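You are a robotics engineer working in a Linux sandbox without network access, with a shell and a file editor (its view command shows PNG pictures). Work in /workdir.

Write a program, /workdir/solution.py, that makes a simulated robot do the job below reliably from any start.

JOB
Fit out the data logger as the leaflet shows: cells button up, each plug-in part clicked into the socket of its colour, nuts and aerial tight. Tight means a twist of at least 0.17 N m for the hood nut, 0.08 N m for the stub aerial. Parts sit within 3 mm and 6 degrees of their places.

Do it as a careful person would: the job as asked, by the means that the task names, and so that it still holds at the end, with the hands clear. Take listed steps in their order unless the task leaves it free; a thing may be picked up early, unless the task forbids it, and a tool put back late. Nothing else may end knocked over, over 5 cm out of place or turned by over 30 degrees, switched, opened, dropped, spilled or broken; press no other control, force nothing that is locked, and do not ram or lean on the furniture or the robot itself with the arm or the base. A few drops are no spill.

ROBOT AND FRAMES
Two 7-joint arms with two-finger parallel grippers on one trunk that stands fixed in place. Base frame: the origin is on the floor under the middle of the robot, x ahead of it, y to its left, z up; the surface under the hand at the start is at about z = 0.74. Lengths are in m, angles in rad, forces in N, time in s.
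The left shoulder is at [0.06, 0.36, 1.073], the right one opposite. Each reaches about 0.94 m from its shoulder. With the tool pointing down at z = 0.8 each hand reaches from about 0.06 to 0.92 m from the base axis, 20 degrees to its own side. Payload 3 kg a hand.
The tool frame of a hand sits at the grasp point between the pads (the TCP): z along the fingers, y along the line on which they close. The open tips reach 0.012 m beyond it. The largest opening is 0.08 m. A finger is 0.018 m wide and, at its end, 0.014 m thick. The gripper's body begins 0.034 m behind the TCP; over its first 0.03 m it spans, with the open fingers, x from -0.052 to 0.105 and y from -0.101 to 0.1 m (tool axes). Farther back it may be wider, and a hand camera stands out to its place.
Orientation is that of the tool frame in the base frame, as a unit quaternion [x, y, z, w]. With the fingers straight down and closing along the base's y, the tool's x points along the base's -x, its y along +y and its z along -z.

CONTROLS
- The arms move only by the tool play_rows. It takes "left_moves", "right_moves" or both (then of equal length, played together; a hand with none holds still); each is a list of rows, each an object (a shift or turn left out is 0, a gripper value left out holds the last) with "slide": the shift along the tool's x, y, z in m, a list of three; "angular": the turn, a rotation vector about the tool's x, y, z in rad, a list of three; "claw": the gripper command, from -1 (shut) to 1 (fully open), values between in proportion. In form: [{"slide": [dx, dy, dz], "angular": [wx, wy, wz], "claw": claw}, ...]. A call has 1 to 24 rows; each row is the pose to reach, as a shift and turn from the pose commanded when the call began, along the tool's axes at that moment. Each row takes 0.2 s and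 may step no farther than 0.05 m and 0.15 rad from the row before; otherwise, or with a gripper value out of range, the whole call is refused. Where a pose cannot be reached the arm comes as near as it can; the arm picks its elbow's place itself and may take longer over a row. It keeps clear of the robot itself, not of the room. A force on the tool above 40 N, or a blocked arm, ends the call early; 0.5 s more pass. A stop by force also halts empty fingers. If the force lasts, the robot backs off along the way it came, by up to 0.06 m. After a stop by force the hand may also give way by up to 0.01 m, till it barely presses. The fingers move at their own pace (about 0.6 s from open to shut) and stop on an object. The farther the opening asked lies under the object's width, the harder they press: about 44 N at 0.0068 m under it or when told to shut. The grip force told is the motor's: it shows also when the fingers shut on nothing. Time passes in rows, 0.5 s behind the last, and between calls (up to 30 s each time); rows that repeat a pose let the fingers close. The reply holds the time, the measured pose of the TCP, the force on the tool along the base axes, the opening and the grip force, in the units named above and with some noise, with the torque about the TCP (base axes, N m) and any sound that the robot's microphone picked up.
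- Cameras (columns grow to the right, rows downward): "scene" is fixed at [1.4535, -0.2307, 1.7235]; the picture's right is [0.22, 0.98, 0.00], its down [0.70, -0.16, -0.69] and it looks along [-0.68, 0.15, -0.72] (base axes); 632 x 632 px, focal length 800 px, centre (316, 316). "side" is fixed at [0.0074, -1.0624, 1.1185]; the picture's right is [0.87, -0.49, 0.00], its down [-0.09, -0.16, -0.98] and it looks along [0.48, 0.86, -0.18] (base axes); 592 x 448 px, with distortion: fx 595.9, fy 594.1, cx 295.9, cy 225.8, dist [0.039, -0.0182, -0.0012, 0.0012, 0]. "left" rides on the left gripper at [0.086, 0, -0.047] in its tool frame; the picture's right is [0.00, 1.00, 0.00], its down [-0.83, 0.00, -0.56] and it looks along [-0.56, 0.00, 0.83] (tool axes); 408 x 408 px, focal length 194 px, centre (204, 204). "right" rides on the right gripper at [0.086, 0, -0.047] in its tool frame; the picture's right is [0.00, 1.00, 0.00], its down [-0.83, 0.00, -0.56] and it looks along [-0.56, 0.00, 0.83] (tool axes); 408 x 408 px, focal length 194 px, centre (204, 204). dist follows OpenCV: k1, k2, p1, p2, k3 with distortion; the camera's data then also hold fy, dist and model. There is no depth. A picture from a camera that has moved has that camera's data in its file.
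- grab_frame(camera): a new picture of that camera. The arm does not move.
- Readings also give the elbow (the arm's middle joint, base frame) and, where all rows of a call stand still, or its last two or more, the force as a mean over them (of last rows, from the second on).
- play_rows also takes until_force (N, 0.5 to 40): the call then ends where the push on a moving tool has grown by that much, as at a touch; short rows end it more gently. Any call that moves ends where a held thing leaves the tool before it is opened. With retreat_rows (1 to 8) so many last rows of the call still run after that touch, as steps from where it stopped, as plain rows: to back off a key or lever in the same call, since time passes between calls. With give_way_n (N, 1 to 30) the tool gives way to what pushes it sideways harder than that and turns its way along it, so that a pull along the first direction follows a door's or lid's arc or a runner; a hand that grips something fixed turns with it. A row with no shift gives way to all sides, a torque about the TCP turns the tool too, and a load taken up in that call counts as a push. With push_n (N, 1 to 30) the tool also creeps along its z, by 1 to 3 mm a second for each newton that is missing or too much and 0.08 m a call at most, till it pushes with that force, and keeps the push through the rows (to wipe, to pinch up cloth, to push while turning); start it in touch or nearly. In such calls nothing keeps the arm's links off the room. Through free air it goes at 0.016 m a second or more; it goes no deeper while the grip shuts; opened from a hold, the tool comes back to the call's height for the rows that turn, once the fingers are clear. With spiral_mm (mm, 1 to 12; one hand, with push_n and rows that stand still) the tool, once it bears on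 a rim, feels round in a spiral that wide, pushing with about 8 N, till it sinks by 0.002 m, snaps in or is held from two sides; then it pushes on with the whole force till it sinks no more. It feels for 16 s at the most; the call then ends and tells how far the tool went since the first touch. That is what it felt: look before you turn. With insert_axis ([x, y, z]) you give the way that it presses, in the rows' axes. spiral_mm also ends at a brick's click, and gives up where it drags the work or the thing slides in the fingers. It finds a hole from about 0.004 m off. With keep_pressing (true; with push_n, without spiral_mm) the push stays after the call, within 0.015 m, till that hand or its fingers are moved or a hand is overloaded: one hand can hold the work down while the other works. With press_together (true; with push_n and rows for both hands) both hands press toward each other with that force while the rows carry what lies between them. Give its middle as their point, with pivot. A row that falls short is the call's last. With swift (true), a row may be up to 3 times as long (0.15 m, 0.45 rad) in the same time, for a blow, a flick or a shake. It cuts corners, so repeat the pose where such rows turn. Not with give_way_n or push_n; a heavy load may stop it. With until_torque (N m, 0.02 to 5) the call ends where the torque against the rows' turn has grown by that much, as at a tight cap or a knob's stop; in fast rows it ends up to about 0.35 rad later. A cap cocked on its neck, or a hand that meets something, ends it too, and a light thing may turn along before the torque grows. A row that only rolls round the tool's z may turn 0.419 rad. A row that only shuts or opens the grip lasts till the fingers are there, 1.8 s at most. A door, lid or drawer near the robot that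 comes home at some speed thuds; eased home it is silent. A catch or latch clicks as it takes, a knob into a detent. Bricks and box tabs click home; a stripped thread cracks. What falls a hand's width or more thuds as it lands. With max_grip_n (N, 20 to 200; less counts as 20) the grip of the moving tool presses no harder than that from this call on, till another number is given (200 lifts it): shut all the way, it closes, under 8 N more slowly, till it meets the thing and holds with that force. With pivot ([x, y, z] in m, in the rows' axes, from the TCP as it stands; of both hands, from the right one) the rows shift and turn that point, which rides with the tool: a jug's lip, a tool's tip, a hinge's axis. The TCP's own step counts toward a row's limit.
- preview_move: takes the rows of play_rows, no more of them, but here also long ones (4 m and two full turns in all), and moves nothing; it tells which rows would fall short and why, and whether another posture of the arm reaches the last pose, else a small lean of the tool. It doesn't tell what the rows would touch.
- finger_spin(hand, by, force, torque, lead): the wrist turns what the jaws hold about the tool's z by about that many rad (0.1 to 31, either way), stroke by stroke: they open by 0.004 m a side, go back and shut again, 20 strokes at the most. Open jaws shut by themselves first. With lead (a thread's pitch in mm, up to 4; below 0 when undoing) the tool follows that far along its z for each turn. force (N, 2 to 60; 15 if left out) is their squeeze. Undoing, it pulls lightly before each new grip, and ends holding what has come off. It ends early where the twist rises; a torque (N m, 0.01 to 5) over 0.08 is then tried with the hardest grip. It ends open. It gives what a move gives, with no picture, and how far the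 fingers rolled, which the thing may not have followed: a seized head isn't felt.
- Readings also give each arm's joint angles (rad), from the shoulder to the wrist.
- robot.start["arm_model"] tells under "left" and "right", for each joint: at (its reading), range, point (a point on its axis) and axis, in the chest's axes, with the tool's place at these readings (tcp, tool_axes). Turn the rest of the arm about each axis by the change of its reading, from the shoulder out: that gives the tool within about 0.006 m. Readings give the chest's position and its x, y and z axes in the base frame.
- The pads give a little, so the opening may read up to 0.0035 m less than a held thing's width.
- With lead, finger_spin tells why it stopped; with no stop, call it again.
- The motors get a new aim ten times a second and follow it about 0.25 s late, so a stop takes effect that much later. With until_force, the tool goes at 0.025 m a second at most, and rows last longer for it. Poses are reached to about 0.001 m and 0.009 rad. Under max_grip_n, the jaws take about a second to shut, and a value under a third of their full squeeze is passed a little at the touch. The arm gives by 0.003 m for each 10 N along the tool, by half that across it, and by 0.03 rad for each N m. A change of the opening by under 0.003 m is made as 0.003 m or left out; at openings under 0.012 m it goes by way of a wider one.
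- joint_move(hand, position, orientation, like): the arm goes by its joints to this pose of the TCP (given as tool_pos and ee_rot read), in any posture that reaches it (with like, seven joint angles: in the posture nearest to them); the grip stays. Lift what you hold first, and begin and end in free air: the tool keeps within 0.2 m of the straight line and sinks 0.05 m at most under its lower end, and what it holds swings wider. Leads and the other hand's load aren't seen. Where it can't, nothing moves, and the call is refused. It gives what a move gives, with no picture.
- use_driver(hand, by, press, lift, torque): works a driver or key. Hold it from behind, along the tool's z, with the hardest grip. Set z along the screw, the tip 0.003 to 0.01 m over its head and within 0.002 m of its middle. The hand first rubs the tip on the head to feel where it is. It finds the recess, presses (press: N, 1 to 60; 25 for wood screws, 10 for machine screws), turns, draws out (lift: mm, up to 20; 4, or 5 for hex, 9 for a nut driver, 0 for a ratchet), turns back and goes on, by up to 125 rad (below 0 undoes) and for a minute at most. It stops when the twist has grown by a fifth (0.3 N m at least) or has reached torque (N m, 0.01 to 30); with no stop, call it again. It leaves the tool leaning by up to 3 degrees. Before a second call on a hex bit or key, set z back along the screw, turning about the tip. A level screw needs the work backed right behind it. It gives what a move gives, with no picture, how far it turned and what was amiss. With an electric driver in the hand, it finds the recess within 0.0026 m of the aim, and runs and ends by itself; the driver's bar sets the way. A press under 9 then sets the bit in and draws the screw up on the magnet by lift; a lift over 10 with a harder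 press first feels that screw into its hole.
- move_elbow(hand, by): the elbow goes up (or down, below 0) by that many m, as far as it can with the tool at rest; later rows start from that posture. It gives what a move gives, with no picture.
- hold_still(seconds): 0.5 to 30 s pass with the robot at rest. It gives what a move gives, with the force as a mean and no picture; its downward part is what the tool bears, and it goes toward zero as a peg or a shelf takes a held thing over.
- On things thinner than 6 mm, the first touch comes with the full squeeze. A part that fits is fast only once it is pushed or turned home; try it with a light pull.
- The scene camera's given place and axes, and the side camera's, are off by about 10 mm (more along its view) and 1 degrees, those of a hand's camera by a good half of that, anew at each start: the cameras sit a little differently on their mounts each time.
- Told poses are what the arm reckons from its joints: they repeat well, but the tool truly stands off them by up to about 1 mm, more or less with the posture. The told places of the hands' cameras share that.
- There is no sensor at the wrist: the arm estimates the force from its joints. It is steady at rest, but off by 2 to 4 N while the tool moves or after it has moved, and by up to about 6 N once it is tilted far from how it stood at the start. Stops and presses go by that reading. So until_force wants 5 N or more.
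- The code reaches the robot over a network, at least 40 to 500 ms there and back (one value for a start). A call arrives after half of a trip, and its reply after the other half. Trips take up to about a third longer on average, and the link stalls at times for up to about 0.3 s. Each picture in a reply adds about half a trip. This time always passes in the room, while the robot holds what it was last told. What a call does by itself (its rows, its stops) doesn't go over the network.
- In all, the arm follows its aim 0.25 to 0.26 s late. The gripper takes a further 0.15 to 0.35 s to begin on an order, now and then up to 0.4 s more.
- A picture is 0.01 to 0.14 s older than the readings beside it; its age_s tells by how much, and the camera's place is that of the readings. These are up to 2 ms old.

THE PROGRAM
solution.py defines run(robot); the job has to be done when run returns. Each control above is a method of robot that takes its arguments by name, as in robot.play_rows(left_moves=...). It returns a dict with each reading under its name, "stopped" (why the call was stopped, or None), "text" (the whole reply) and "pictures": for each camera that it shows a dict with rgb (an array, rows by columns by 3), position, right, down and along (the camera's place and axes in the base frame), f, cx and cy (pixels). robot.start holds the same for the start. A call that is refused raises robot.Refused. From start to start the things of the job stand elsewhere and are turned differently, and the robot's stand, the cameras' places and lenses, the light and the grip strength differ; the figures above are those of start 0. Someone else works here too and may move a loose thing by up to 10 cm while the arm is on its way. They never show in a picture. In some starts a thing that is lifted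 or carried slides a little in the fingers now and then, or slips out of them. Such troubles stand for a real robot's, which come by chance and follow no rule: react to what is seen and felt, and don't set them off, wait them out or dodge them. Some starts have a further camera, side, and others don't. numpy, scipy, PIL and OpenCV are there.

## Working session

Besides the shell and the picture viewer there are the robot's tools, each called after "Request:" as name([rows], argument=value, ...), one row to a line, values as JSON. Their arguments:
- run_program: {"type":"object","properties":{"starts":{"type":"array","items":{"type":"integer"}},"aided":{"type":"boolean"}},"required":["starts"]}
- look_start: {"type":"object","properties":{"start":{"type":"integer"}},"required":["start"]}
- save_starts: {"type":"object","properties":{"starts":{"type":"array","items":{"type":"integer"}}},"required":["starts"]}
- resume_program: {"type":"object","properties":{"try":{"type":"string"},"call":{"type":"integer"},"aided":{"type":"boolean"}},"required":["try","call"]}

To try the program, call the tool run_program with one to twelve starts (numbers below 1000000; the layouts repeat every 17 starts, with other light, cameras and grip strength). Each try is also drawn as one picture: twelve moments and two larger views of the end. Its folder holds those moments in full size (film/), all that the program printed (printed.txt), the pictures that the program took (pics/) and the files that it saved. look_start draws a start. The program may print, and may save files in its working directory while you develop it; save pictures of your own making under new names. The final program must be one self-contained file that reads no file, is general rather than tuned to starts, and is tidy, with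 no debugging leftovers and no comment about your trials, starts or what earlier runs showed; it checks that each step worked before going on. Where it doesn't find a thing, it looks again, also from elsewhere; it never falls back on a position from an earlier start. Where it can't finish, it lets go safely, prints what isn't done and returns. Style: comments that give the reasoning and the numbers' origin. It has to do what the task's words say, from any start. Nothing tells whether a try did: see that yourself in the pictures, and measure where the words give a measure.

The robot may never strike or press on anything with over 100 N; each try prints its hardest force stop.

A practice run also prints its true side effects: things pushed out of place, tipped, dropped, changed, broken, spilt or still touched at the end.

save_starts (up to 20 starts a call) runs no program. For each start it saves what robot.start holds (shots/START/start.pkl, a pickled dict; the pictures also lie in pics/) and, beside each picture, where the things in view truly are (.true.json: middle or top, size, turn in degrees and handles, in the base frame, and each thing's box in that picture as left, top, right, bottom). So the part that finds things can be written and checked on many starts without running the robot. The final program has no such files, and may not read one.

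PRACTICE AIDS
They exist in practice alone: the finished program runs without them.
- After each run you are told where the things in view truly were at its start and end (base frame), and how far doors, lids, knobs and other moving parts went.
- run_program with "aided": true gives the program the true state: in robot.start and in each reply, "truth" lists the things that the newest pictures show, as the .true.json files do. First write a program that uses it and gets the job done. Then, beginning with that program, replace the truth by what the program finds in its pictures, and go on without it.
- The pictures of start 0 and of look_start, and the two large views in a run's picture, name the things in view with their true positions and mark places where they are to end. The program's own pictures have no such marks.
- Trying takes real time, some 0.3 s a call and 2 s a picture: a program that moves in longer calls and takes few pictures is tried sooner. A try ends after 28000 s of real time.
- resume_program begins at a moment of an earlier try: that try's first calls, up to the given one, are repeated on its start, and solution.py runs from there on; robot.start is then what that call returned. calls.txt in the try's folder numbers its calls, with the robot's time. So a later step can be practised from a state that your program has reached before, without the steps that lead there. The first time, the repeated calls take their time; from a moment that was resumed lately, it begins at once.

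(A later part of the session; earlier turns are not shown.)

```bash
cd /workdir; cat src/a_maths.py src/b_solids.py src/c_kit.py
```

```text
import itertools
from functools import cached_property, lru_cache

import cv2
import numpy as np
from scipy.spatial.transform import Rotation

MM = 0.001
DEG = np.pi / 180
X, Y, Z = np.eye(3)


# ---------------------------------------------------------------- rigid motions

def unit(v):
    return v / (np.linalg.norm(v, axis=-1, keepdims=True) + 1e-12)


def turn(vector):
    """Rotation matrix of a rotation vector."""
    return cv2.Rodrigues(np.asarray(vector, float))[0]


def turn_of(matrix):
    """Rotation vector of a rotation matrix."""
    return Rotation.from_matrix(matrix[:3, :3]).as_rotvec()


def frame(place=(0, 0, 0), axes=None):
    pose = np.eye(4)
    pose[:3, 3] = place
    if axes is not None:
        pose[:3, :3] = axes
    return pose


def shift(x=0.0, y=0.0, z=0.0):
    return frame((x, y, z))


def spin(vector):
    return frame(axes=turn(vector))


def inverse(pose):
    return frame(-pose[:3, :3].T @ pose[:3, 3], pose[:3, :3].T)


def carry(pose, points):
    return np.asarray(points) @ pose[:3, :3].T + pose[:3, 3]


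def nudged(pose, step):
    """The pose shifted by step[:3] and turned about its own origin by step[3:], in base axes."""
    return frame(pose[:3, 3] + step[:3], turn(step[3:]) @ pose[:3, :3])


def difference(goal, pose):
    """The step that nudges pose onto goal."""
    return np.r_[goal[:3, 3] - pose[:3, 3], turn_of(goal[:3, :3] @ pose[:3, :3].T)]


def distance(a, b):
    return np.linalg.norm(a[:3, 3] - b[:3, 3])


def angle_between(a, b):
    return np.arccos(np.clip(unit(a) @ unit(b), -1, 1))


def swing(a, b):
    """The least rotation that takes direction a to direction b."""
    return turn(unit(np.cross(a, b)) * angle_between(a, b))


def heading(v):
    return np.arctan2(v[1], v[0])


def wrapped(angle):
    return (angle + np.pi) % (2 * np.pi) - np.pi


# Fingers down, closing along the base's y, the hand camera on the robot's side.
DOWN = np.diag([-1.0, 1.0, -1.0])


def hand_pose(place, yaw=0.0, pitch=0.0):
    """A downward hand; positive pitch turns its camera toward looking straight down."""
    return frame(place, turn(yaw * Z) @ turn(pitch * Y) @ DOWN)




# ---------------------------------------------------------------- solids and shapes

class Solid:
    """A convex piece between two outlines with equally many corners (given in mm).

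    A mark is only the upper outline, such as the rim of a hole. A plain solid takes up room,
    but its edges are not looked for.
    """

    def __init__(self, lower, upper, colour, smooth=False, plain=False, mark=False):
        self.lower, self.upper = np.array(lower, float) * MM, np.array(upper, float) * MM
        self.colour, self.smooth, self.plain, self.mark = colour, smooth, plain, mark
        self.corners = np.vstack([self.lower, self.upper])
        self.middle = self.corners.mean(0)
        self.radius = np.linalg.norm(self.corners - self.middle, axis=1).max()
        along = np.roll(self.lower, -1, 0) - self.lower
        cap = np.cross(along[0], along[1])
        normals = unit(np.vstack([np.cross(along, self.upper - self.lower), cap, cap]))
        on_face = np.vstack([self.lower, self.lower[0], self.upper[0]])
        outward = np.sign(np.sum(normals * (on_face - self.middle), 1))
        self.normals = normals * outward[:, None]
        self.offsets = np.sum(self.normals * on_face, 1)

    def edges(self):
        """Each edge as (from, to, one face, other face, only seen as a silhouette)."""
        n = len(self.lower)
        for i in range(n):
            j = (i + 1) % n
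            yield self.upper[i], self.upper[j], i, n + 1, False
            if not self.mark:
                yield self.lower[i], self.lower[j], i, n, False
                yield self.lower[i], self.upper[i], i, (i - 1) % n, self.smooth

    def skin(self, spacing):
        """Points spread over the faces, each with its normal and the area it stands for."""
        n = len(self.lower)
        quads = [(self.lower[i], self.lower[(i + 1) % n], self.upper[i], self.upper[(i + 1) % n], i)
                 for i in range(n)]
        for face, rim in ((n, self.lower), (n + 1, self.upper)):
            hub = rim.mean(0)
            quads += ([(hub, hub, rim[i], rim[(i + 2) % n], face) for i in range(0, n, 2)]
                      if self.smooth else [(rim[0], rim[1], rim[3], rim[2], face)])
        for a, b, c, d, face in quads:
            for v in spread(np.linalg.norm(c - a), spacing):
                left, right = a + v * (c - a), b + v * (d - b)
                across = spread(np.linalg.norm(right - left), spacing)
                count = len(across) * len(spread(np.linalg.norm(c - a), spacing))
                area = np.linalg.norm(np.cross(right - left, c - a)) / count
                for u in across:
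                    yield np.r_[left + u * (right - left), self.normals[face], area]

    def gap(self, points):
        """How far the points lie outside (below 0: inside); a little short near corners."""
        return (points @ self.normals.T - self.offsets).max(-1)

    def hides(self, points, eye):
        """Which points lie behind or inside this solid, as seen from the eye."""
        height = points @ self.normals.T - self.offsets + 0.25 * MM
        rate = (eye - points) @ self.normals.T
        crossing = -height / np.where(abs(rate) < 1e-12, 1e-12, rate)
        enters = np.where(rate < 0, crossing, 0).max(1)
        leaves = np.where(rate >= 0, crossing, 1).min(1)
        return leaves > np.maximum(enters, 0)


def spread(length, spacing):
    """Fractions of a length, evenly spread and about that far apart."""
    count = max(1, round(length / spacing))
    return (np.arange(count) + 0.5) / count


def box(x, y, z, colour, at=(0, 0), foot=None, foot_at=None, **flags):
    """A block x by y from z[0] up to z[1]; foot is its lower outline where that differs."""
    def outline(size, middle, height):
        return [(middle[0] + i * size[0] / 2, middle[1] + j * size[1] / 2, height)
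                for i, j in ((-1, -1), (1, -1), (1, 1), (-1, 1))]
    return Solid(outline(foot or (x, y), foot_at or at, z[0]), outline((x, y), at, z[1]),
                 colour, **flags)


def rod(diameter, z, colour, at=(0, 0), foot=None, **flags):
    """An upright cylinder, or a cone where the foot's diameter differs."""
    angles = np.arange(20) * np.pi / 10

    def outline(d, height):
        r = d / 2 * 1.006  # a 20-sided outline then lies as much outside the circle as inside
        return np.c_[at[0] + r * np.cos(angles), at[1] + r * np.sin(angles), np.full(20, height)]
    return Solid(outline(foot or diameter, z[0]), outline(diameter, z[1]), colour,
                 smooth=True, **flags)


def sphere_directions(count):
    """Evenly spread directions, along a golden-angle spiral."""
    heights = 1 - 2 * (np.arange(count) + 0.5) / count
    angles, radii = np.arange(count) * np.pi * (3 - 5 ** 0.5), np.sqrt(1 - heights ** 2)
    return np.c_[radii * np.cos(angles), radii * np.sin(angles), heights]


DIRECTIONS = sphere_directions(300)


class Shape:
    """A rigid thing made of solids, with points along its edges and over its skin."""

    def __init__(self, solids, spacing=3 * MM):
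        self.solids, self.spacing = [s for s in solids if not s.mark], spacing
        self.corners = np.vstack([s.corners for s in self.solids])
        self.middle = (self.corners.min(0) + self.corners.max(0)) / 2
        self.radius = np.linalg.norm(self.corners - self.middle, axis=1).max()
        rows = [np.r_[a + t * (b - a), unit(b - a), solid.normals[one], solid.normals[other],
                      smooth, np.linalg.norm(b - a) / len(spread(np.linalg.norm(b - a), spacing / 2))]
                for solid in solids if not solid.plain
                for a, b, one, other, smooth in solid.edges()
                for t in spread(np.linalg.norm(b - a), spacing / 2)]
        rows = np.reshape(rows, (-1, 14))
        self.points, self.tangents, self.one, self.other = np.split(rows[:, :12], 4, axis=1)
        self.smooth, self.lengths = rows[:, 12] > 0, rows[:, 13]

    def gap(self, points):
        return np.min([s.gap(points) for s in self.solids], 0)

    def hides(self, points, eye):
        hidden = np.zeros(len(points), bool)
        sight = unit(points - eye)
        for solid in self.solids:
            to_middle = solid.middle - eye
            near = to_middle @ to_middle - (sight @ to_middle) ** 2 < solid.radius ** 2
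            if near.any():
                hidden[near] |= solid.hides(points[near], eye)
        return hidden

    def visible_edges(self, eye):
        """Indices of the edge points seen from the eye, and which of them are silhouette."""
        sight = eye - self.points
        one, other = np.sum(sight * self.one, 1) > 0, np.sum(sight * self.other, 1) > 0
        seen = np.flatnonzero(np.where(self.smooth, one != other, one | other))
        seen = seen[~self.hides(self.points[seen], eye)]
        return seen, (one != other)[seen]

    @cached_property
    def skin(self):
        """Outer surface: points, normals, areas and indices into COLOURS."""
        rows = np.array([np.r_[row, list(COLOURS).index(solid.colour)] for solid in self.solids
                         for row in solid.skin(self.spacing)])
        rows = rows[self.gap(rows[:, :3] + 0.1 * MM * rows[:, 3:6]) > 0]
        return rows[:, :3], rows[:, 3:6], rows[:, 6], rows[:, 7].astype(int)

    @cached_property
    def bulk(self):
        """Enough points of the shape to tell where it touches down."""
        points = self.skin[0]
        return np.vstack([self.corners, points[::1 + len(points) // (300 if self.radius > 50 * MM else 20)]])

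    @cached_property
    def aspects(self):
        """What shows from each of DIRECTIONS, so that many poses can be scored at once.

        Gives a sample of skin points and one of edge points, with the area and the length that
        each point of them stands for.
        """
        points, normals, areas, _ = self.skin
        count, aspects = 64, []
        for direction in DIRECTIONS:
            eye = self.middle + direction * max(0.15, 2 * self.radius)
            shown = np.maximum(np.sum(unit(eye - points) * normals, 1), 0) * areas
            shown[self.hides(points, eye)] = 0
            seen, outline = self.visible_edges(eye)
            # Edges between two faces of one colour are often too faint to count fully.
            lengths = np.zeros(len(self.points))
            lengths[seen] = self.lengths[seen] * np.where(outline, 1, 0.4) * np.linalg.norm(
                np.cross(self.tangents[seen], direction), axis=1)
            aspects.append((evenly(shown, count), shown.sum() / count,
                            evenly(lengths, count), lengths.sum() / count))
        return [np.array(column) for column in zip(*aspects)]


def evenly(weights, count):
    """Picks so many indices, each as often as its weight deserves."""
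    return np.searchsorted(np.cumsum(weights), (np.arange(count) + 0.5) / count * weights.sum())


# ---------------------------------------------------------------- the kit and the hand
# All sizes are in mm, measured in close-up pictures. The kit's frame lies on the mat under the
# middle of the base, x toward the leaflet. A part's z is its axis, upward when it is fitted.

CUPS = [(36, y) for y in (80, 40, 0, -40)]
RING = (36, -80)
STUDS = [(0, 111), (0, -111)]
MAT_THICKNESS = 10 * MM

BASE = Shape(
    [box(144, 260, (0, 8), "white", plain=True)]
    + [box(14, 262, (0, 14), "white", (x, 0), plain=True) for x in (-73, 73)]
    + [box(160, 14, (0, 14), "white", (0, y), plain=True) for y in (-131, 131)]
    + [rod(33.8, (8, 22.8), "black", at) for at in CUPS]
    + [rod(27, (22, 22.8), "black", at, mark=True) for at in CUPS]
    + [rod(27.5, (8, 19), "orange", RING), rod(20.6, (18, 19), "orange", RING, mark=True)]
    + [box(47.6, 9.6, (8, 19.2), "black", (-32, y)) for y in (-91, 0, 91)]
    + [rod(4, (19, 25), "silver", (-18, y), plain=True) for y in (-91, 91)]
    + [rod(12, (8, 69), "silver", at) for at in STUDS]
    + [rod(5.8, (69, 85.5), "silver", at) for at in STUDS], spacing=5 * MM)

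# Empty holders for the plug-in parts.
HOLDERS = Shape([box(12.5, length, (0, 9), "silver", at) for at, length in (
    ((-75, -210), 17.4), ((-75, -255), 17.4), ((-75, -300), 20.4), ((-20, -210), 17.4),
    ((-20, -255), 14.4), ((-20, -300), 17.4), ((35, -255), 26.4))])
# The two bars on which the board lies at first.
RACK = Shape([box(44, 12, (0, 12), "silver", (147, y), plain=True) for y in (-60, 60)])
MAT = box(315, 710, (-10, 0), "mat", (32.5, -5))
TABLE = box(740, 1230, (-40, -10), "table", (-40, 85))
# The leaflet leans back by 30 degrees; slabs stand in for its slope.
LEAFLET = Shape([box(200, 430, (-10, top), "white", (313 + 0.577 * below, 0), plain=True)
                 for below, top in itertools.pairwise([*range(-10, 90, 4), *range(90, 271, 20)])])
# Other things lie on the table beyond the hood, so the hands keep 10 cm above it there.
ASIDE = box(810, 300, (-10, 90), "table", (-5, 550))

# Each socket's place along the board and its length, from the board's middle.
SOCKETS = {"red": (72, 17.4), "yellow": (49, 17.4), "white": (26, 17.4), "blue": (3, 17.4),
           "pink": (-19, 14.4), "black": (-42, 20.2), "silver": (-70, 26.3)}
SOCKET_X, SOCKET_TOP = -6, 11.2
FINGER_REACH, FINGER_HALF = 12 * MM, 9 * MM


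@lru_cache(maxsize=None)
def hand_shape(opening):
    """The hand in its tool frame, at an opening given in whole tenths of a millimetre."""
    solids = [box(42, 202, (-112, -34), "white", plain=True)]
    for side in (-1, 1):
        face = opening / 20
        solids += [box(18, 9, (-5, 10.3), "black", (0, side * (face + 4.7))),
                   box(18, 5, (-6, 12), "white", (0, side * (face + 11.6)), plain=True),
                   box(18, 6, (-24, -6), "white", (0, side * (face + 11.2)), foot=(22, 10),
                       foot_at=(0, side * (face + 21)), plain=True),
                   box(22, 16, (-34, -24), "white", (0, side * (face + 18)), plain=True)]
    return Shape(solids)


# What its own camera can't see of the hand: a cable box, the camera, its bracket and the wrist.
HAND_BACK = Shape([box(26, 32, (-82, -45), "black", (-40, 0), plain=True),
                   box(38, 28, (-84, -45), "black", (95, 0), plain=True),
                   box(60, 12, (-98, -66), "black", (50, 0), plain=True),
                   box(96, 96, (-160, -112), "white", plain=True)])


class Kind:
    """A sort of loose part.

    Each of grips, foot and waists is a point of the part with the widths there along its x, y and
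    z (0 where the pads may not close that way). A grip is where the TCP holds it to fit it. The
    foot is as far as a hand may cover it that passes it to the other. Waists will do to move it.
    It is recognised by its sign, which lies perch above the ground.
    """

    def __init__(self, name, solids, grips, foot=None, waists=None, rests=(), spacing=3 * MM,
                 sign=None, perch=0):
        self.name, self.shape = name, Shape(solids, spacing)
        self.sign, self.perch = Shape(sign) if sign else self.shape, perch * MM
        self.colour = (sign or solids)[0].colour
        self.is_round = all(solid.smooth for solid in solids)
        self.is_large = self.shape.radius > 50 * MM
        self.holds = {role: np.array(stations) * MM for role, stations in
                      dict(fit=grips, give=[foot] if foot else [], move=waists or grips).items()}
        self.rests = [np.eye(3)] + [turn(np.array(rest) * DEG) for rest in rests]

    def lean(self, up):
        """The angle from the nearest way of lying still, given "up" in the part's own axes."""
        if self.is_round:
            return np.min([abs(np.arccos(np.clip(up[..., 2], -1, 1)) - np.arccos(rest[2, 2]))
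                           for rest in self.rests], 0)
        return np.arccos(np.clip(np.max([abs(up @ rest[2]) for rest in self.rests], 0), -1, 1))


def station(z, widths, at=(0, 0)):
    return (*at, z), (*widths, 0, 0)[:3]


def plug_in(name, colour, width, length, tongue="black"):
    """A plug or module: a body 12 mm thick on a tongue."""
    shoulder = TONGUE - length / 2
    solids = [box(width - 0.3, 11.6, (shoulder, length / 2), colour),
              box(width - 5, 6, (-length / 2, shoulder), tongue)]
    # The fingertips, 12 mm beyond the TCP, stay 3 mm above the socket.
    return Kind(name, solids, [station(shoulder + 15, (0, 12))], station(shoulder - 1.5, (width - 5, 6)),
                [station(TONGUE / 2, (width, 12)), station(0, (0, 0, length))],
                rests=(ON_FACE, ON_SIDE, ON_HEAD))


TONGUE = 8.4
ON_FACE, ON_SIDE, ON_HEAD = (90, 0, 0), (0, 90, 0), (180, 0, 0)
PLUGS = [plug_in(f"{colour} plug", colour, 16, 25) for colour in ("blue", "white", "yellow", "red")]
MODULES = [plug_in("radio module", "silver", 25, 36), plug_in("memory module", "black", 19, 32),
           plug_in("fuse", "pink", 13, 22, tongue="gold")]
CELL = Kind("cell", [rod(26, (-25, 10.3), "purple"), rod(26, (10.3, 21.5), "white"),
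                     rod(24, (21.5, 22.5), "white", foot=26), rod(8, (22.5, 25), "silver")],
            [station(21, (26,))], station(3, (26,)),
            [station(0, (26, 0, 50)), station(12, (26,)), station(-12, (26,))], rests=(ON_FACE, ON_HEAD))
CANISTER = Kind("desiccant canister", [rod(19.8, (-18, 9.7), "orange"), rod(20, (9.7, 17.6), "white")],
                [station(17, (20,))], station(0, (20,)),
                [station(0, (20, 0, 36)), station(8, (20,))], rests=(ON_FACE, ON_HEAD))
NUT = Kind("nut", [rod(14.6, (-10, -1), "black"), rod(25, (-1, 9.8), "black"),
                   rod(6, (9, 9.8), "black", mark=True)],
           [station(10, (24,))], station(-2.5, (14.5,)),
           [station(4.5, (24,)), station(0, (0, 0, 20))], rests=(ON_FACE, ON_HEAD))
AERIAL = Kind("aerial", [rod(23, (-33, -19.5), "black"), rod(16, (-19.5, -16.5), "black", foot=23),
                         rod(11.8, (-16.5, 31), "black", foot=16),
                         rod(6, (31, 34), "black", foot=11.8, plain=True)],
              [station(19, (13,))], station(2.5, (15.5,)),
              [station(-5, (15.5,)), station(8, (14,)), station(-26, (23,)), station(0.5, (0, 0, 67))],
              rests=(ON_FACE, (96, 0, 0)))
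# The board is held by any of its sockets.
BOARD = Kind("circuit board",
             [box(50.4, 194, (0, 2), "green")]
             + [box(12.5, length, (2, SOCKET_TOP), colour, (SOCKET_X, y))
                for colour, (y, length) in SOCKETS.items()]
             + [rod(5.7, (1, 2), "black", (14, y), mark=True) for y in (-91, 91)],
             [station(16, (12.5,), (SOCKET_X, y)) for y, _ in SOCKETS.values()], spacing=4 * MM)
# The hood is held by the block on it and known by that and the white round it, as its walls
# are see-through and make poor edges.
HOOD_BLOCK = [box(24, 54.3, (65, 82.4), "black"), rod(7.5, (82.4, 92.4), "gold")]
HOOD = Kind("hood",
            [box(144, 260, (0, 65), "clear", plain=True), box(144, 260, (64, 65), "white", mark=True)]
            + HOOD_BLOCK + [rod(7.8, (64, 65), "black", at, mark=True) for at in STUDS],
            [station(79.5, (24,))], spacing=6 * MM, perch=64,
            sign=HOOD_BLOCK + [box(48, 78, (64, 65), "white", plain=True)])
```

```bash
cd /workdir; cat src/d_vision.py src/e_arms.py src/f_calib.py
```

```text
# ---------------------------------------------------------------- pictures

# Each material in logarithms, against the bare table beside it: brightness, its spread,
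# redness (red over green) and blueness (blue over the other two). Measured in close-ups.
COLOURS = {"mat": (-0.6, 0.16, -0.1, 0.22), "table": (-0.02, 0.1, 0, 0), "clear": (-0.5, 0.6, -0.03, 0.08),
           "white": (0.05, 0.22, 0, 0.02), "silver": (-0.25, 0.35, 0, 0.02), "black": (-1.1, 0.3, -0.01, 0.06),
           "red": (-0.5, 0.3, 0.78, -0.42), "yellow": (-0.25, 0.3, 0.12, -0.92),
           "blue": (-0.25, 0.3, -0.41, 0.56), "pink": (-0.15, 0.3, 0.46, 0.09),
           "purple": (-0.75, 0.3, 0.27, 0.48), "orange": (-0.45, 0.3, 0.42, -0.77),
           "gold": (-0.1, 0.4, 0.15, -0.6), "green": (-0.75, 0.3, -0.6, -0.05)}


class Thing:
    """A shape at a pose in the base frame."""

    def __init__(self, shape, pose):
        self.shape, self.pose = shape, pose

    @property
    def place(self):
        return self.pose[:3, 3]

    def pieces(self):
        """The corners of each solid."""
        return [carry(self.pose, solid.corners) for solid in self.shape.solids]

    def hides(self, points, eye):
        back = inverse(self.pose)
        return self.shape.hides(carry(back, points), carry(back, eye))


def pieces_of(things):
    return [corners for thing in things for corners in thing.pieces()]


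def sample(image, pixels):
    """The image's values between its pixels, for an array of rows of (column, row) pairs."""
    return cv2.remap(image, pixels.astype(np.float32), None, cv2.INTER_LINEAR,
                     borderMode=cv2.BORDER_REPLICATE)


class View:
    """A picture from a hand camera."""

    def __init__(self, arm, picture):
        self.arm = arm
        # The camera's told axes have more digits than the tool's quaternion.
        axes = told_pose(picture)[:3, :3] @ arm.told_mount[:3, :3].T
        self.tool = frame(arm.pose[:3, 3], axes)
        self.hand = Thing(hand_shape(round(arm.width * 1e4)), self.tool)
        self.f, self.centre = picture["f"], np.array([picture["cx"], picture["cy"]]) - 0.5
        self.rgb = cv2.GaussianBlur(np.asarray(picture["rgb"], np.float32), (0, 0), 0.7)
        self.size = np.array(self.rgb.shape[1::-1])

    @property
    def camera(self):
        return self.tool @ self.arm.mount

    @property
    def eye(self):
        return self.camera[:3, 3]

    def pixels(self, local):
        """Where points given in the camera's frame show."""
        return local[..., :2] / np.maximum(local[..., 2:], 5 * MM) * self.f + self.centre

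    def project(self, points):
        return self.pixels(carry(inverse(self.camera), points))

    def within(self, pixels, border=4):
        return np.all((pixels > border) & (pixels < self.size - 1 - border), -1)

    def outline(self, corners):
        """The pixel outline of a convex piece, cut off where it reaches behind the camera."""
        local = carry(inverse(self.camera), corners) - 10 * MM * Z
        ahead, behind = local[local[:, 2] > 0], local[local[:, 2] <= 0, None]
        cuts = ahead + (behind - ahead) * ahead[:, 2:] / (ahead[:, 2:] - behind[..., 2:])
        pixels = self.pixels(np.vstack([ahead, cuts.reshape(-1, 3)]) + 10 * MM * Z)
        return cv2.convexHull(np.round(pixels).astype(np.int32)) if len(ahead) else -np.ones((3, 2), np.int32)

    def nearest_edges(self, points, tangents, reach):
        """Looks across each projected edge point for the edge in the picture.

        Gives the direction looked along, how many pixels off the edge lies and how sure it is.
        """
        pixels = self.project(points)
        along = unit(self.project(points + 0.1 * MM * tangents) - pixels)
        across = along[:, ::-1] * (-1, 1)
        steps = np.arange(-reach - 1, reach + 1.01, 0.5)
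        line = pixels[:, None] + steps[:, None] * across[:, None]
        profile = sum(sample(self.rgb, line + k * along[:, None]) for k in (-1, 0, 1)) / 3
        slope = np.linalg.norm(profile[:, 2:] - profile[:, :-2], axis=2)
        # The same contrast makes a smaller step in a dark place.
        strength = slope[:, 1:-1] / (0.04 * profile[:, 2:-2].mean(2) + 4)
        peak = (slope[:, 1:-1] >= slope[:, 2:]) & (slope[:, 1:-1] > slope[:, :-2])
        merit = peak * strength / (strength + 2) * np.exp(-(steps[2:-2] / reach) ** 2)
        rows, best = np.arange(len(points)), merit.argmax(1)
        before, top, after = (slope[rows, best + k] for k in range(3))
        fine = np.clip(0.25 * (before - after) / np.minimum(before - 2 * top + after, -1e-6), -1, 1)
        strength = strength[rows, best] * peak[rows, best]
        return across, steps[best + 2] + fine, strength ** 2 / (strength ** 2 + 1)


def edge_equations(thing, view, reach, screens):
    """For each visible edge point: its place, its pixel shift per metre, its offset and weight."""
    shape, eye = thing.shape, view.eye
    seen, outline = shape.visible_edges(carry(inverse(thing.pose), eye))
    points = carry(thing.pose, shape.points[seen])
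    keep = view.within(view.project(points))
    for screen in screens:
        if screen is not thing:
            keep &= ~screen.hides(points, eye)
    seen, outline, points = seen[keep], outline[keep], points[keep]
    if not len(seen):
        return points, points, np.zeros(0), np.zeros(0)
    tangents = shape.tangents[seen] @ thing.pose[:3, :3].T
    across, offsets, sure = view.nearest_edges(points, tangents, reach)
    local = carry(inverse(view.camera), points)
    rates = np.c_[across, -np.sum(across * local[:, :2], 1) / local[:, 2]] * view.f / local[:, 2:]
    # Neighbouring points share their errors: a stretch of about six pixels counts once.
    stretch = shape.lengths[seen] * np.linalg.norm(np.cross(tangents, unit(points - eye)), axis=1)
    weights = sure * np.where(outline, 1, 0.5) * np.minimum(stretch * view.f / local[:, 2] / 6, 1)
    return points, rates @ view.camera[:3, :3].T, offsets, weights


def robust_step(rows, offsets, weights, prior, drift, reach):
    """Least squares that discounts stray edges; prior and drift hold the unknowns near their start."""
    step = np.zeros(len(drift))
    for _ in range(6):
        trust = weights / (1 + ((offsets - rows @ step) / (0.3 * reach)) ** 2) / 0.5 ** 2
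        step = np.linalg.solve(rows.T @ (rows * trust[:, None]) + prior,
                               rows.T @ (offsets * trust) - prior @ drift)
    return step


def leeway(shifts, turns, axes=np.eye(3)):
    """Information matrix of a pose that may be off by so many mm and degrees along these axes."""
    sigmas = np.r_[np.broadcast_to(shifts, 3) * MM, np.broadcast_to(turns, 3) * DEG]
    both = np.kron(np.eye(2), axes)
    return both @ np.diag(sigmas ** -2.0) @ both.T


def fit_edges(thing, views, prior, screens=(), reaches=(3, 2, 1.5), anchor=None):
    """Moves the thing until its edges lie on those in the pictures."""
    anchor = thing.pose if anchor is None else anchor
    for reach in reaches:
        found = [edge_equations(thing, view, reach, [view.hand, *screens]) for view in views]
        points, rates, offsets, weights = map(np.concatenate, zip(*found))
        rows = np.c_[rates, np.cross(points - thing.pose[:3, 3], rates)]
        step = robust_step(rows, offsets, weights, prior, difference(thing.pose, anchor), reach)
        thing.pose = nudged(thing.pose, step)


def fit_mount(arm, base, views):
    """Fits the camera's place on the hand, and the base's pose, to the base and the pads.

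    Gives how many pixels the edges are typically off afterwards.
    """
    prior = np.zeros((12, 12))
    prior[:6, :6], prior[6:, 6:] = leeway(20, (0.05, 0.05, 5)), leeway(10, 1.5)
    anchor = base.pose
    for reach in (6, 5, 4, 3, 2, 2, 1.5, 1.5):
        found = []
        for view, on_hand in itertools.product(views, (False, True)):
            thing = view.hand if on_hand else base
            points, rates, offsets, weights = edge_equations(thing, view, reach, [view.hand])
            of_base = np.c_[rates, np.cross(points - base.pose[:3, 3], rates)] * (not on_hand)
            of_mount = -np.c_[rates, np.cross(points - view.eye, rates)]
            found.append((np.c_[of_base, of_mount @ np.kron(np.eye(2), view.tool[:3, :3])],
                          offsets, weights))
        drift = np.r_[difference(base.pose, anchor), difference(arm.mount, arm.told_mount)]
        rows, offsets, weights = map(np.concatenate, zip(*found))
        step = robust_step(rows, offsets, weights, prior, drift, reach)
        base.pose, arm.mount = nudged(base.pose, step[:6]), nudged(arm.mount, step[6:])
    return np.average(abs(offsets), weights=weights)


# ---------------------------------------------------------------- arms

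class Trouble(Exception):
    """A step went wrong in a way that a fresh look and another attempt may mend."""


class Dropped(Trouble):
    """The held part has left the fingers."""


class Blocked(Trouble):
    """The arm met something, or could not get where it was sent."""


class NoWay(Trouble):
    """The arm has not set out, as it has no clear way."""


WIDEST = 80 * MM
TOUCH = 8          # N; the force reading wanders by up to 6 N
LEAST_BEND = 0.8   # the elbow is straight at 0.47 rad; this leaves a centimetre of reach spare


def told_pose(picture):
    axes = np.transpose([picture["right"], picture["down"], picture["along"]])
    return frame(picture["position"], Rotation.from_matrix(axes).as_matrix())


def lean_and_yaw(pose):
    """Splits a hand's attitude into a turn about the vertical and then a lean from straight down."""
    lean = swing(-Z, pose[:3, 2])
    return turn_of(lean), heading((lean.T @ pose[:3, :3] @ DOWN)[:, 0])


def is_near(goal, pose, within):
    error = difference(goal, pose)
    return np.linalg.norm(error[:3]) < within and np.linalg.norm(error[3:]) < within / 0.12


class Arm:
    """One arm: its readings, its kinematics and its moves."""

    def __init__(self, rig, name):
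        self.rig, self.name = rig, name
        self.side = 1 if name == "left" else -1
        start = rig.reading
        model = start["arm_model"][name]
        chest = frame(start["chest position"], np.transpose(start["chest axes"]))
        self.at = np.array(model["at"])
        # Near the end of the last joint the arm would swing its elbow out to help, so keep well off.
        self.lowest, self.highest = np.transpose(model["range"]) + np.outer((1, -1), [0.08] * 6 + [0.3])
        self.pivots = carry(chest, model["point"])
        self.axes = unit(np.array(model["axis"]) @ chest[:3, :3].T)
        axes = Rotation.from_matrix(np.transpose(model["tool_axes"])).as_matrix()
        self.tool_at = chest @ frame(model["tcp"], axes)
        self.shoulder = self.pivots[1]
        self.told_mount = inverse(self.pose) @ told_pose(start["pictures"][name])
        self.mount = self.told_mount   # the camera in the tool frame, until it is calibrated
        self.light = None   # the bare table's tones in its camera
        # The part in the fingers, its pose in the tool frame and the opening when it was taken.
        self.held = self.hold = self.held_width = None

    def read(self, what):
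        return np.array(self.rig.reading[f"{self.name}_{what}"])

    @property
    def pose(self):
        return frame(self.read("tool_pos"), Rotation.from_quat(self.read("ee_rot")).as_matrix())

    @property
    def width(self):
        return float(self.read("width"))

    def to_wrist(self, pose):
        return pose[:3, 3] - 0.2 * pose[:3, 2] - self.shoulder

    def wound_yaw(self, pose):
        """The hand's yaw, counted the way round that the last joint can go."""
        middle = heading(self.to_wrist(pose)) + self.side * (self.lowest[6] + self.highest[6]) / 2
        return middle + wrapped(lean_and_yaw(pose)[1] - middle)

    def forward(self, joints):
        """The tool's pose and Jacobian at these joint angles."""
        moved, axes, pivots = np.eye(4), [], []
        for axis, pivot, angle in zip(self.axes, self.pivots, joints - self.at):
            axes.append(moved[:3, :3] @ axis)
            pivots.append(carry(moved, pivot))
            rotation = turn(axis * angle)
            moved = moved @ frame(pivot - rotation @ pivot, rotation)
        pose = moved @ self.tool_at
        return pose, np.hstack([np.cross(axes, pose[:3, 3] - pivots), axes]).T

    def solve(self, pose):
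        """Joint angles for a pose with the elbow up; None if it is out of reach."""
        if np.linalg.norm(self.to_wrist(pose)) > 0.85:
            return None
        bearing = heading(self.to_wrist(pose))
        joints = np.array([-self.side * bearing, 0.2, 0, 2, 0, 1, self.side * (self.wound_yaw(pose) - bearing)])
        for _ in range(30):
            joints = np.clip(joints, self.lowest, self.highest)
            reached, jacobian = self.forward(joints)
            error = difference(pose, reached)
            if np.linalg.norm(error[:3]) < 1 * MM and np.linalg.norm(error[3:]) < 0.01:
                return joints if joints[3] > LEAST_BEND else None
            # The third joint swings the elbow out sideways, so it is used least.
            freedom = jacobian * np.array([1, 1, 0.05, 1, 1, 1, 1])
            step = freedom.T @ np.linalg.solve(freedom @ jacobian.T + 1e-4 * np.eye(6), error)
            joints = joints + step * min(1, 0.4 / abs(step).max())
        return None

    def call(self, control, **arguments):
        """Gives why the call was stopped, if it was; raises if the held part has gone."""
        why = self.rig.call(control, **arguments)["stopped"]
        if self.held and self.width < self.held_width - 3 * MM:
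            name, self.held = self.held.name, None
            raise Dropped(f"the {name} left the fingers")
        return why

    def play(self, rows, **options):
        """Plays rows; only where options ask for a stop is a stop no trouble."""
        why = self.call("play_rows", **{f"{self.name}_moves": rows}, **options)
        if why and not options:
            raise Blocked(why)
        return why

    def move(self, goal, speed=0.2, **options):
        """Goes straight to a goal nearby; gives why it stopped, where options ask for a stop."""
        way = inverse(self.pose) @ goal
        slide, angular = way[:3, 3], turn_of(way)
        # Rows take 0.2 s and may turn 0.15 rad; the first and the last are half as long.
        count = int(max(np.linalg.norm(slide) / (0.2 * speed), np.linalg.norm(angular) / 0.1)) + 1
        why = self.play([dict(slide=(t * slide).tolist(), angular=(t * angular).tolist())
                         for t in np.r_[spread(min(count, 23), 1), 1]], **options)
        if not why and not is_near(goal, self.pose, 6 * MM):
            raise Blocked(f"the {self.name} arm fell short")
        return why

    def feel_to(self, goal, within=2.5 * MM):
        """Moves gently, and raises if the hand meets something before it is that near the goal."""
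        if self.move(goal, until_force=TOUCH) and distance(goal, self.pose) > within:
            raise Blocked(f"the {self.name} hand met something")

    def swing_to(self, goal):
        """Goes by the joints into the elbow-up posture; over long ways, rows let the elbow drift."""
        joints = self.solve(goal)
        if joints is None:
            raise NoWay(f"the {self.name} arm can't reach so far")
        try:
            why = self.call("joint_move", hand=self.name, position=goal[:3, 3].tolist(), like=joints.tolist(),
                            orientation=Rotation.from_matrix(goal[:3, :3]).as_quat().tolist())
        except self.rig.robot.Refused as refusal:
            raise NoWay(f"the {self.name} arm's move was refused ({refusal})") from None
        if why:
            raise Blocked(why)

    def withdraw(self):
        """Goes straight up in one row, as a push leaves the commanded pose up to 20 mm too deep."""
        self.play([{"slide": (48 * MM * self.pose[2, :3]).tolist()}])

    def open(self, opening):
        self.held = None
        if abs(opening - self.width) > 2 * MM:
            self.play([{"claw": min(1, 2 * opening / WIDEST - 1)}])

    def shut(self):
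        # A limit above the full squeeze takes nothing from it, but the jaws meet the part gently.
        self.play([{"claw": -1}], max_grip_n=80)

    def take(self, part, hold):
        self.held, self.hold, self.held_width = part, hold, self.width


class Rig:
    """The robot: both arms and the newest readings."""

    def __init__(self, robot):
        self.robot, self.reading = robot, robot.start
        self.clicks = 0   # how many have been heard
        self.arms = [Arm(self, "left"), Arm(self, "right")]

    def call(self, control, **arguments):
        self.reading = getattr(self.robot, control)(**arguments)
        self.clicks += "snap" in self.reading["text"].partition("heard:")[2]
        return self.reading

    def other(self, arm):
        return self.arms[arm is self.arms[0]]


# ---------------------------------------------------------------- finding the kit

TABLE_Z = 0.74   # "about", by the task; the fit of the base may move it a little


def relief(rgb):
    """Local contrast in brightness and in blueness, which the light hardly changes."""
    logs = np.log(rgb + 8)
    both = np.dstack([logs.mean(2), 1.5 * (logs[..., 2] - logs[..., 0])])
    return np.tanh(2 * (both - cv2.GaussianBlur(both, (0, 0), 7)))


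def rough_kit(view):
    """Slides a drawing of the base over the picture, redrawn as from above; gives (match, pose)."""
    step, reach = 3 * MM, 160
    level = TABLE_Z + MAT_THICKNESS
    origin = np.array([0.65, 0.0]) - reach * step
    grid = np.dstack(np.meshgrid(*[np.arange(2 * reach)] * 2)) * step + origin
    pixels = view.project(np.dstack([grid, np.full(grid.shape[:2], level + 16 * MM)]))
    plan = sample(view.rgb, pixels)
    plan = relief(plan) * view.within(pixels, 0)[..., None]
    best = (-1, None)
    for yaw in np.arange(-30, 31, 3) * DEG:
        drawing = np.full((121, 81, 3), PAINT["mat"], np.float32)
        for solid in BASE.solids:
            corners = carry(spin(yaw * Z), solid.upper)[:, :2] / step + (40, 60)
            cv2.fillConvexPoly(drawing, np.round(corners * 8).astype(np.int32),
                               PAINT[solid.colour], shift=3)
        match = cv2.matchTemplate(plan, relief(cv2.GaussianBlur(drawing, (0, 0), 1)), cv2.TM_CCOEFF_NORMED)
        _, top, _, corner = cv2.minMaxLoc(match)
        if top > best[0]:
            best = top, frame((*origin + step * np.add(corner, (40, 60)), level), turn(yaw * Z))
    return best


PAINT = dict(mat=(60, 75, 95), white=(150, 150, 145), black=(35, 35, 35), orange=(150, 80, 30), silver=(130, 130, 130))


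def rough_mount(arm, views):
    """Shifts the camera on the hand until the dark pads lie where they show in all the views."""
    grey = cv2.GaussianBlur(np.mean([np.log(v.rgb.mean(2) + 8) for v in views], 0), (0, 0), 1)
    view, pads = views[0], views[0].hand.shape
    seen, outline = pads.visible_edges(arm.mount[:3, 3])
    seen = seen[outline]
    outward = unit(pads.one[seen] + pads.other[seen]) * 0.8 * MM
    best = arm.mount
    for span, count in ((14 * MM, 15), (2 * MM, 9)):
        shifts = np.array(list(itertools.product(np.linspace(-span, span, count), repeat=3)))
        inside, outside = (
            sample(grey, view.pixels((points - best[:3, 3] - shifts[:, None]) @ best[:3, :3]))
            for points in (pads.points[seen] - outward, pads.points[seen] + outward))
        best = shift(*shifts[np.tanh(2 * (outside - inside)).sum(1).argmax()]) @ best
    arm.mount = best
```

```bash
cd /workdir; cat src/g_search.py
```

```text
# ---------------------------------------------------------------- finding the loose parts

TONES = np.array([[1 / 3, 1 / 3, 1 / 3], [1, -1, 0], [-0.5, -0.5, 1]], np.float32)
NAMES = list(COLOURS)
# What else a surface of a colour may look like, in shade or with a gloss.
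LOOKALIKES = {"white": ("silver",), "black": ("silver",), "green": ("black",)}
EDGE_WORTH = 4 * MM   # a length of edge counts as much as a strip of colour this wide
PRESENT = 0.15        # a part that is there has a quality of about 0.3 to 0.6, a bare place about 0


class Part(Thing):
    """A loose thing of a known kind."""

    def __init__(self, kind, pose):
        super().__init__(kind.shape, pose)
        self.kind, self.name = kind, kind.name
        self.moves = 0   # how often it has been put down elsewhere


class HeightMap:
    """The highest point over each square millimetre of the table."""

    ORIGIN, SIZE = np.array([0.1, -0.8]), np.array([1100, 1600])

    def __init__(self, kit, pieces, margin=0.0):
        """Each piece, given by its corners, grows by the margin sideways and by half of it upward."""
        self.heights = np.full(self.SIZE[::-1], kit[2, 3] - MAT_THICKNESS, np.float32)
        pieces = [carry(kit, MAT.corners)] + [corners + margin / 2 * Z for corners in pieces]
        for corners in sorted(pieces, key=lambda corners: corners[:, 2].max()):
            outline = cv2.convexHull(np.round((corners[:, :2] - self.ORIGIN) / MM).astype(np.int32))
            cv2.fillConvexPoly(self.heights, outline, corners[:, 2].max())
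            if margin:
                cv2.polylines(self.heights, [outline], True, corners[:, 2].max(), round(2 * margin / MM))

    def under(self, points):
        cells = np.clip((points[..., :2] - self.ORIGIN) / MM + 0.5, 0, self.SIZE - 1).astype(int)
        return self.heights[cells[..., 1], cells[..., 0]]

    def air(self, points):
        """How far the lowest of the points is above what lies under it."""
        return np.min(points[..., 2] - self.under(points), -1)


def misfit(tones, name):
    """Negative log-likelihood of each pixel under a colour: its own share, and the colour's breadth."""
    light, spread_of_light, *tint = COLOURS[name]
    depth = np.hypot(*tint)
    hue = np.array(tint, np.float32) / depth if depth else np.array([0, 1], np.float32)
    # Shading and gloss change how deep a colour is much more than its hue.
    sigmas = spread_of_light, 0.035 + 0.17 * depth, 0.025 + 0.06 * depth
    squares = (((tones[..., 0] - light) / sigmas[0]) ** 2
               + ((tones[..., 1:] @ hue - depth) / sigmas[1]) ** 2
               + ((tones[..., 1] * hue[1] - tones[..., 2] * hue[0]) / sigmas[2]) ** 2)
    return 4.5 * np.log1p(squares / 6).astype(np.float32), np.log(np.prod(sigmas))


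class Evidence:
    """How much each pixel of a view speaks for (up to 1) or against (-1) each colour and edge."""

    def __init__(self, view, kit, known):
        self.view = view
        width, height = view.size
        pixels = np.dstack(np.meshgrid(np.arange(width), np.arange(height)))
        camera = inverse(kit) @ view.camera
        rays = np.dstack([(pixels - view.centre) / view.f, np.ones((height, width))]) @ camera[:3, :3].T
        ground = camera[:3, 3] - rays * camera[2, 3] / np.minimum(rays[..., 2:], -1e-3)
        on_mat, on_table = MAT.gap(ground - 5 * MM * Z) < 0, TABLE.gap(ground - 15 * MM * Z) < 0
        hand = self.covered(view.hand.pieces())
        tones = self.tones(on_mat, on_table & ~hand & ~self.covered(pieces_of(known)))
        own, breadths = zip(*(misfit(tones, name) for name in NAMES))
        misfits = np.dstack(own) + np.float32(breadths)
        near = np.ones((7, 7), np.uint8)
        bare = np.minimum(misfits[..., NAMES.index("mat")] + 9 * cv2.erode(np.uint8(~on_mat), near),
                          misfits[..., NAMES.index("table")] + 9 * cv2.erode(np.uint8(on_mat), near))
        rival = np.minimum(bare, misfits[..., NAMES.index("white"):].min(2) + 2)
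        # A pixel that suits a colour well says little against it, even if it suits the table better.
        self.colours = np.tanh(np.maximum(rival[..., None] - misfits, -0.7 * np.dstack(own)) / 2)
        # The structure tensor, scaled so that a clear edge gives 0.7 across itself, a blank -0.3.
        dx, dy = (cv2.Sobel(tones, cv2.CV_32F, *order, scale=1 / 8) for order in ((1, 0), (0, 1)))
        tensor = np.dstack([np.sum(a * b, 2) for a, b in ((dx, dx), (dx, dy), (dy, dy))])
        tensor /= tensor[..., :1] + tensor[..., 2:] + 0.05 ** 2
        self.edges = cv2.GaussianBlur(tensor, (0, 0), 0.8) - np.float32([0.3, 0, 0.3])
        self.on_table = on_table
        self.weights = np.float32(~hand & view.within(pixels, 1)) * np.where(on_table, 1, 0.3)

    def tones(self, on_mat, on_ground):
        """The picture's tones with the camera's cast, the exposure and soft shadows taken out."""
        tones = np.log(self.view.rgb + 8) @ TONES.T
        expected = np.where(on_mat[..., None], np.delete(COLOURS["mat"], 1), 0)
        offsets, arm = (tones - expected).astype(np.float32), self.view.arm
        if arm.light is None:
            table = on_ground & ~on_mat
            arm.light = np.median(offsets[table if table.mean() > 0.02 else on_ground], 0)
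        # The hood may hide most of the mat; its tint gives it away.
        on_ground = on_ground & np.all(abs(offsets - arm.light)[..., 1:] < (0.07, 0.11), 2)
        if on_ground.mean() > 0.1:
            arm.light = np.median(offsets[on_ground], 0)
        offsets -= arm.light
        bare = on_ground & np.all(abs(offsets) < (0.5, 0.06, 0.08), 2)
        sums = np.dstack([offsets * bare[..., None], bare]).astype(np.float32)
        sums = cv2.GaussianBlur(cv2.resize(sums, (51, 51), interpolation=cv2.INTER_AREA), (0, 0), 3)
        shade = cv2.resize(sums[..., :3] / (sums[..., 3:] + 0.02), tones.shape[1::-1])
        return tones - arm.light - shade

    def covered(self, pieces):
        mask = np.zeros(self.view.size[::-1], np.uint8)
        for corners in pieces:
            cv2.fillConvexPoly(mask, self.view.outline(corners), 1)
        return cv2.dilate(mask, np.ones((5, 5), np.uint8)) > 0

    def explain(self, thing):
        """Where a known thing shows, its own colours and edges are no evidence for another."""
        solids = list(zip(thing.shape.solids, thing.pieces()))
        for colour in {solid.colour for solid, _ in solids}:
            mask = self.covered(corners for solid, corners in solids if solid.colour == colour)
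            for name in (colour, *LOOKALIKES.get(colour, ("white", "silver", "black"))):
                channel = self.colours[..., NAMES.index(name)]
                np.minimum(channel, 0, out=channel, where=mask)
            self.edges[mask & (self.weights > 0.4)] *= 0.5
            np.minimum(self.weights, 0.4, out=self.weights, where=mask)

    def lookup(self, pixels):
        """Flat indices of the pixels, and how much each of them counts."""
        column, row = np.moveaxis(np.clip(pixels + 0.5, 0, self.view.size - 1).astype(int), -1, 0)
        index = row * self.view.size[0] + column
        return index, self.weights.ravel()[index]

    def in_sight(self, points, screens):
        return ~np.any([screen.hides(points, self.view.eye) for screen in screens], 0)

    def score(self, shape, poses, screens):
        """For each pose: the area that speaks for the shape there, and all the area in sight.

        What the screens hide of the shape in the first pose counts in none.
        """
        view = self.view
        if not view.within(view.project(poses[:, :3, 3]), -60).any():
            return np.zeros((2, len(poses)))
        skins, areas, edges, lengths = shape.aspects
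        local = inverse(view.camera) @ poses
        axes, places = local[:, :3, :3].transpose(0, 2, 1), local[:, None, :3, 3]
        eyes = -(axes @ places.transpose(0, 2, 1))[..., 0] - shape.middle
        aspect = np.argmax(eyes @ DIRECTIONS.T, 1)
        skin, edge = skins[aspect], edges[aspect]
        index, seen = self.lookup(view.pixels(shape.skin[0][skin] @ axes + places))
        if screens:
            seen *= self.in_sight(carry(poses[0], shape.skin[0]), screens)[skin]
        colour = self.colours.reshape(-1, len(NAMES))[index, shape.skin[3][skin]]
        total, whole = (areas[aspect] * np.sum(seen * value, 1) for value in (colour, 1))
        points = shape.points[edge] @ axes + places
        pixels = view.pixels(points)
        u, v = np.moveaxis(unit(view.pixels(points + 0.1 * MM * shape.tangents[edge] @ axes) - pixels), -1, 0)
        index, seen = self.lookup(pixels)
        if screens:
            seen *= self.in_sight(carry(poses[0], shape.points), screens)[edge]
        xx, xy, yy = np.moveaxis(self.edges.reshape(-1, 3)[index], -1, 0)
        across = xx * v * v - 2 * xy * u * v + yy * u * u
        worth = lengths[aspect] * EDGE_WORTH
        nearness = 0.2 / max(np.linalg.norm(eyes.mean(0)), 0.1)
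        return nearness * np.array([total + worth * np.sum(seen * across, 1),
                                    whole + worth * np.sum(seen, 1)])


def frames(places, axes):
    poses = np.tile(np.eye(4), (len(places), 1, 1))
    poses[:, :3, 3], poses[:, :3, :3] = places, axes
    return poses


def all_nudged(poses, steps):
    return frames(poses[..., :3, 3] + steps[:, :3],
                  Rotation.from_rotvec(steps[:, 3:]).as_matrix() @ poses[..., :3, :3])


def apart(places, spacing):
    """The places without those that lie near an earlier one."""
    return [place for i, place in enumerate(places)
            if np.all(np.linalg.norm(places[:i, :2] - place[:2], axis=1) > spacing)]


class Search:
    """Looks for parts in several views at once, among known things and over a floor."""

    def __init__(self, views, kit, known, floor):
        self.views, self.kit, self.known, self.floor = views, kit, list(known), floor
        self.evidence = [Evidence(view, kit, known) for view in views]
        self.chance = np.random.default_rng(0)

    def score(self, shape, poses, screens=()):
        return sum(evidence.score(shape, poses, screens) for evidence in self.evidence)

    def quality(self, part, screens=()):
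        """The share of what shows of the part that speaks for it; less where only a scrap shows."""
        total, whole = self.score(part.kind.sign, part.pose[None], screens)[:, 0]
        return total / (whole + (2500 if part.kind.is_large else 50) * MM ** 2)

    def blobs(self, kind, colour, height, middle, reach, count):
        """Places at a height over the floor where the views agree on a colour, best first."""
        steps = [np.arange(-r, r, 3 * MM) for r in np.broadcast_to(reach, 2)]
        points = np.dstack([*np.meshgrid(*steps), np.zeros((len(steps[1]), len(steps[0])))]) + middle
        points[..., 2] = self.floor.under(points) + height
        votes, voters = 0, 0
        for evidence in self.evidence:
            index, seen = evidence.lookup(evidence.view.project(points))
            seen *= evidence.on_table.ravel()[index]
            votes += seen * evidence.colours.reshape(-1, len(NAMES))[index, NAMES.index(colour)]
            voters += seen
        votes = np.maximum(votes / (voters + 1.5), 0)
        if kind is not HOOD:
            votes[ASIDE.gap(carry(inverse(self.kit), points)) < 60 * MM] = 0
        votes = cv2.GaussianBlur(votes, (0, 0), 12 if kind is BOARD else 1.3)
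        peaks = (votes > 0.04) & (votes == cv2.dilate(votes, np.ones((9, 9))))
        return points[peaks][np.argsort(-votes[peaks])[:count]]

    def air(self, kind, poses):
        return self.floor.air(kind.sign.bulk @ poses[:, :3, :3].transpose(0, 2, 1)
                              + poses[:, None, :3, 3]) - kind.perch

    def merit(self, kind, poses, falling):
        """Scores poses after lifting them out of the floor, or letting them fall onto it.

        A part that leans or floats needs something under it, which is rare: that costs a share.
        """
        air = self.air(kind, poses)
        sink = np.where(falling, air, np.minimum(air, 0))
        poses[:, 2, 3] -= sink
        oddness = np.minimum(kind.lean(poses[:, 2, :3]) / (20 * DEG), 1) + (air - sink) / (20 * MM)
        return self.score(kind.sign, poses)[0] * (1 - 0.12 * np.minimum(oddness, 4))

    def climb(self, kind, poses):
        """Improves the best few poses by ever smaller random steps; gives the best."""
        scores, climbers, radius = self.merit(kind, poses, True), [], kind.sign.radius
        for _ in range(5):
            climbers.append(poses[scores.argmax()])
            scores[np.einsum("nij,ij->n", poses[:, :3, :3], climbers[-1][:3, :3]) > 2.5] = -np.inf
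        climbers, count = np.array(climbers), 40
        sigmas = np.r_[[0.2 * radius] * 2, 3 * MM, [0.02 if kind.is_large else 0.25] * 2, 0.2]
        for size in np.geomspace(1, 2.5 * MM / radius, 16 if kind.is_large else 10):
            steps = self.chance.normal(size=(len(climbers) * count, 6)) * size * sigmas
            steps[self.chance.random(len(steps)) < 0.5, 3:5] = 0
            steps[::count] = 0
            tried = all_nudged(np.repeat(climbers, count, 0), steps)
            scores = self.merit(kind, tried, np.arange(len(tried)) % 2).reshape(-1, count)
            climbers = tried[scores.argmax(1) + count * np.arange(len(scores))]
            climbers = climbers[np.argsort(-scores.max(1))[:5 if size > 0.4 else 2]]
        return climbers[0]

    def around(self, kind, place):
        """The best pose of a kind near a place, trying each way that it can lie."""
        attitudes = [turn(yaw * Z) @ rest for rest in kind.rests for yaw in np.arange(0, 360, 20) * DEG
                     if yaw == 0 or not (kind.is_round and abs(rest[2, 2]) > 0.99)]
        offsets = np.array(list(itertools.product(range(-2, 3), range(-2, 3), (0,))))
        places = place + offsets[np.sum(offsets ** 2, 1) < 8] * 0.25 * kind.sign.radius
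        return self.climb(kind, frames(np.repeat(places, len(attitudes), 0),
                                       np.tile(attitudes, (len(places), 1, 1))))

    def find(self, kinds, middle, reach, barren=()):
        """Finds a part for each of the kinds; the clearest are taken first and then explained away.

        The board and the hood bear the others' colours, so they come first. Colours leave no doubt.
        Black things differ in shape. White and silver may hardly show against the table: they are
        sought last, and also beside every black tongue. Barren are parts that proved not to be there.
        """
        for evidence, thing in itertools.product(self.evidence, self.known):
            evidence.explain(thing)
        found, wanted = [], list(kinds)
        for rank in range(4):
            tried = []
            for kind in dict.fromkeys(wanted):
                if rank == (0 if kind.is_large else {"black": 2, "white": 3, "silver": 3}.get(kind.colour, 1)):
                    clues = [(kind.colour, kind.perch + 8 * MM)]
                    clues += [(kind.colour, 22 * MM), ("black", 6 * MM)] * (rank == 3)
                    count = (3, wanted.count(kind) + 1, 8, 4)[rank]
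                    places = np.vstack([self.blobs(kind, *clue, middle, reach, count) for clue in clues])
                    tried += [(kind, self.around(kind, place)) for place in apart(places, 8 * MM)]
            while tried := [(kind, pose) for kind, pose in tried if kind in wanted]:
                scores = [self.merit(kind, pose[None], False)[0] for kind, pose in tried]
                part = Part(*tried.pop(np.argmax(scores)))
                if self.quality(part) > PRESENT and not any(
                        old.kind is part.kind and distance(old.pose, part.pose) < 8 * MM for old in barren):
                    self.polish(part)
                    found.append(part)
                    wanted.remove(part.kind)
        return found

    def polish(self, part):
        """Fits a found part to the edges, lying flat if it nearly does, and adds it to the known."""
        kind, part.quality = part.kind, self.quality(part)
        fit_edges(part, self.views, leeway(3, 10), self.known, (5, 3, 2) if kind.is_large else (2, 1.5))
        if kind.lean(part.pose[2, :3]) < (2 if kind is HOOD else 7) * DEG:
            part.pose = levelled(kind, part.pose)
            fit_edges(part, self.views, leeway(2, (0.1, 0.1, 10)), self.known, (1.5,))
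        self.known.append(part)
        for evidence in self.evidence:
            evidence.explain(part)

    def track(self, part, shifts, turns, axes=np.eye(3), least=PRESENT):
        """Follows a part that may be off by so many mm and degrees; tells whether it is there."""
        anchor, prior = part.pose, leeway(shifts, turns, axes)
        scatter, best = np.linalg.cholesky(np.linalg.inv(prior)), np.zeros(6)
        for size in (1.5, 0.7, 0.3):
            steps = best + np.vstack([np.zeros(6), self.chance.normal(size=(300, 6)) @ scatter.T * size])
            totals, wholes = self.score(part.kind.sign, all_nudged(anchor, steps), self.known)
            scores = totals / (wholes[0] + 50 * MM ** 2)
            best = steps[np.argmax(scores - 0.008 * np.sum(steps @ prior * steps, 1))]
        part.pose = nudged(anchor, best)
        fit_edges(part, self.views, prior, self.known, anchor=anchor)
        part.quality = self.quality(part, self.known)
        return part.quality > least


def levelled(kind, pose):
    """The pose turned about its origin into the nearest way of lying still."""
    up = pose[2, :3]
    ups = [sign * rest[2] for rest in kind.rests for sign in (1, -1)]
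    if kind.is_round:
        ups = [unit(up * (1, 1, 0)) * np.hypot(*rest[2, :2]) + rest[2, 2] * Z for rest in kind.rests]
    return pose @ frame(axes=swing(max(ups, key=lambda other: other @ up), up))
```

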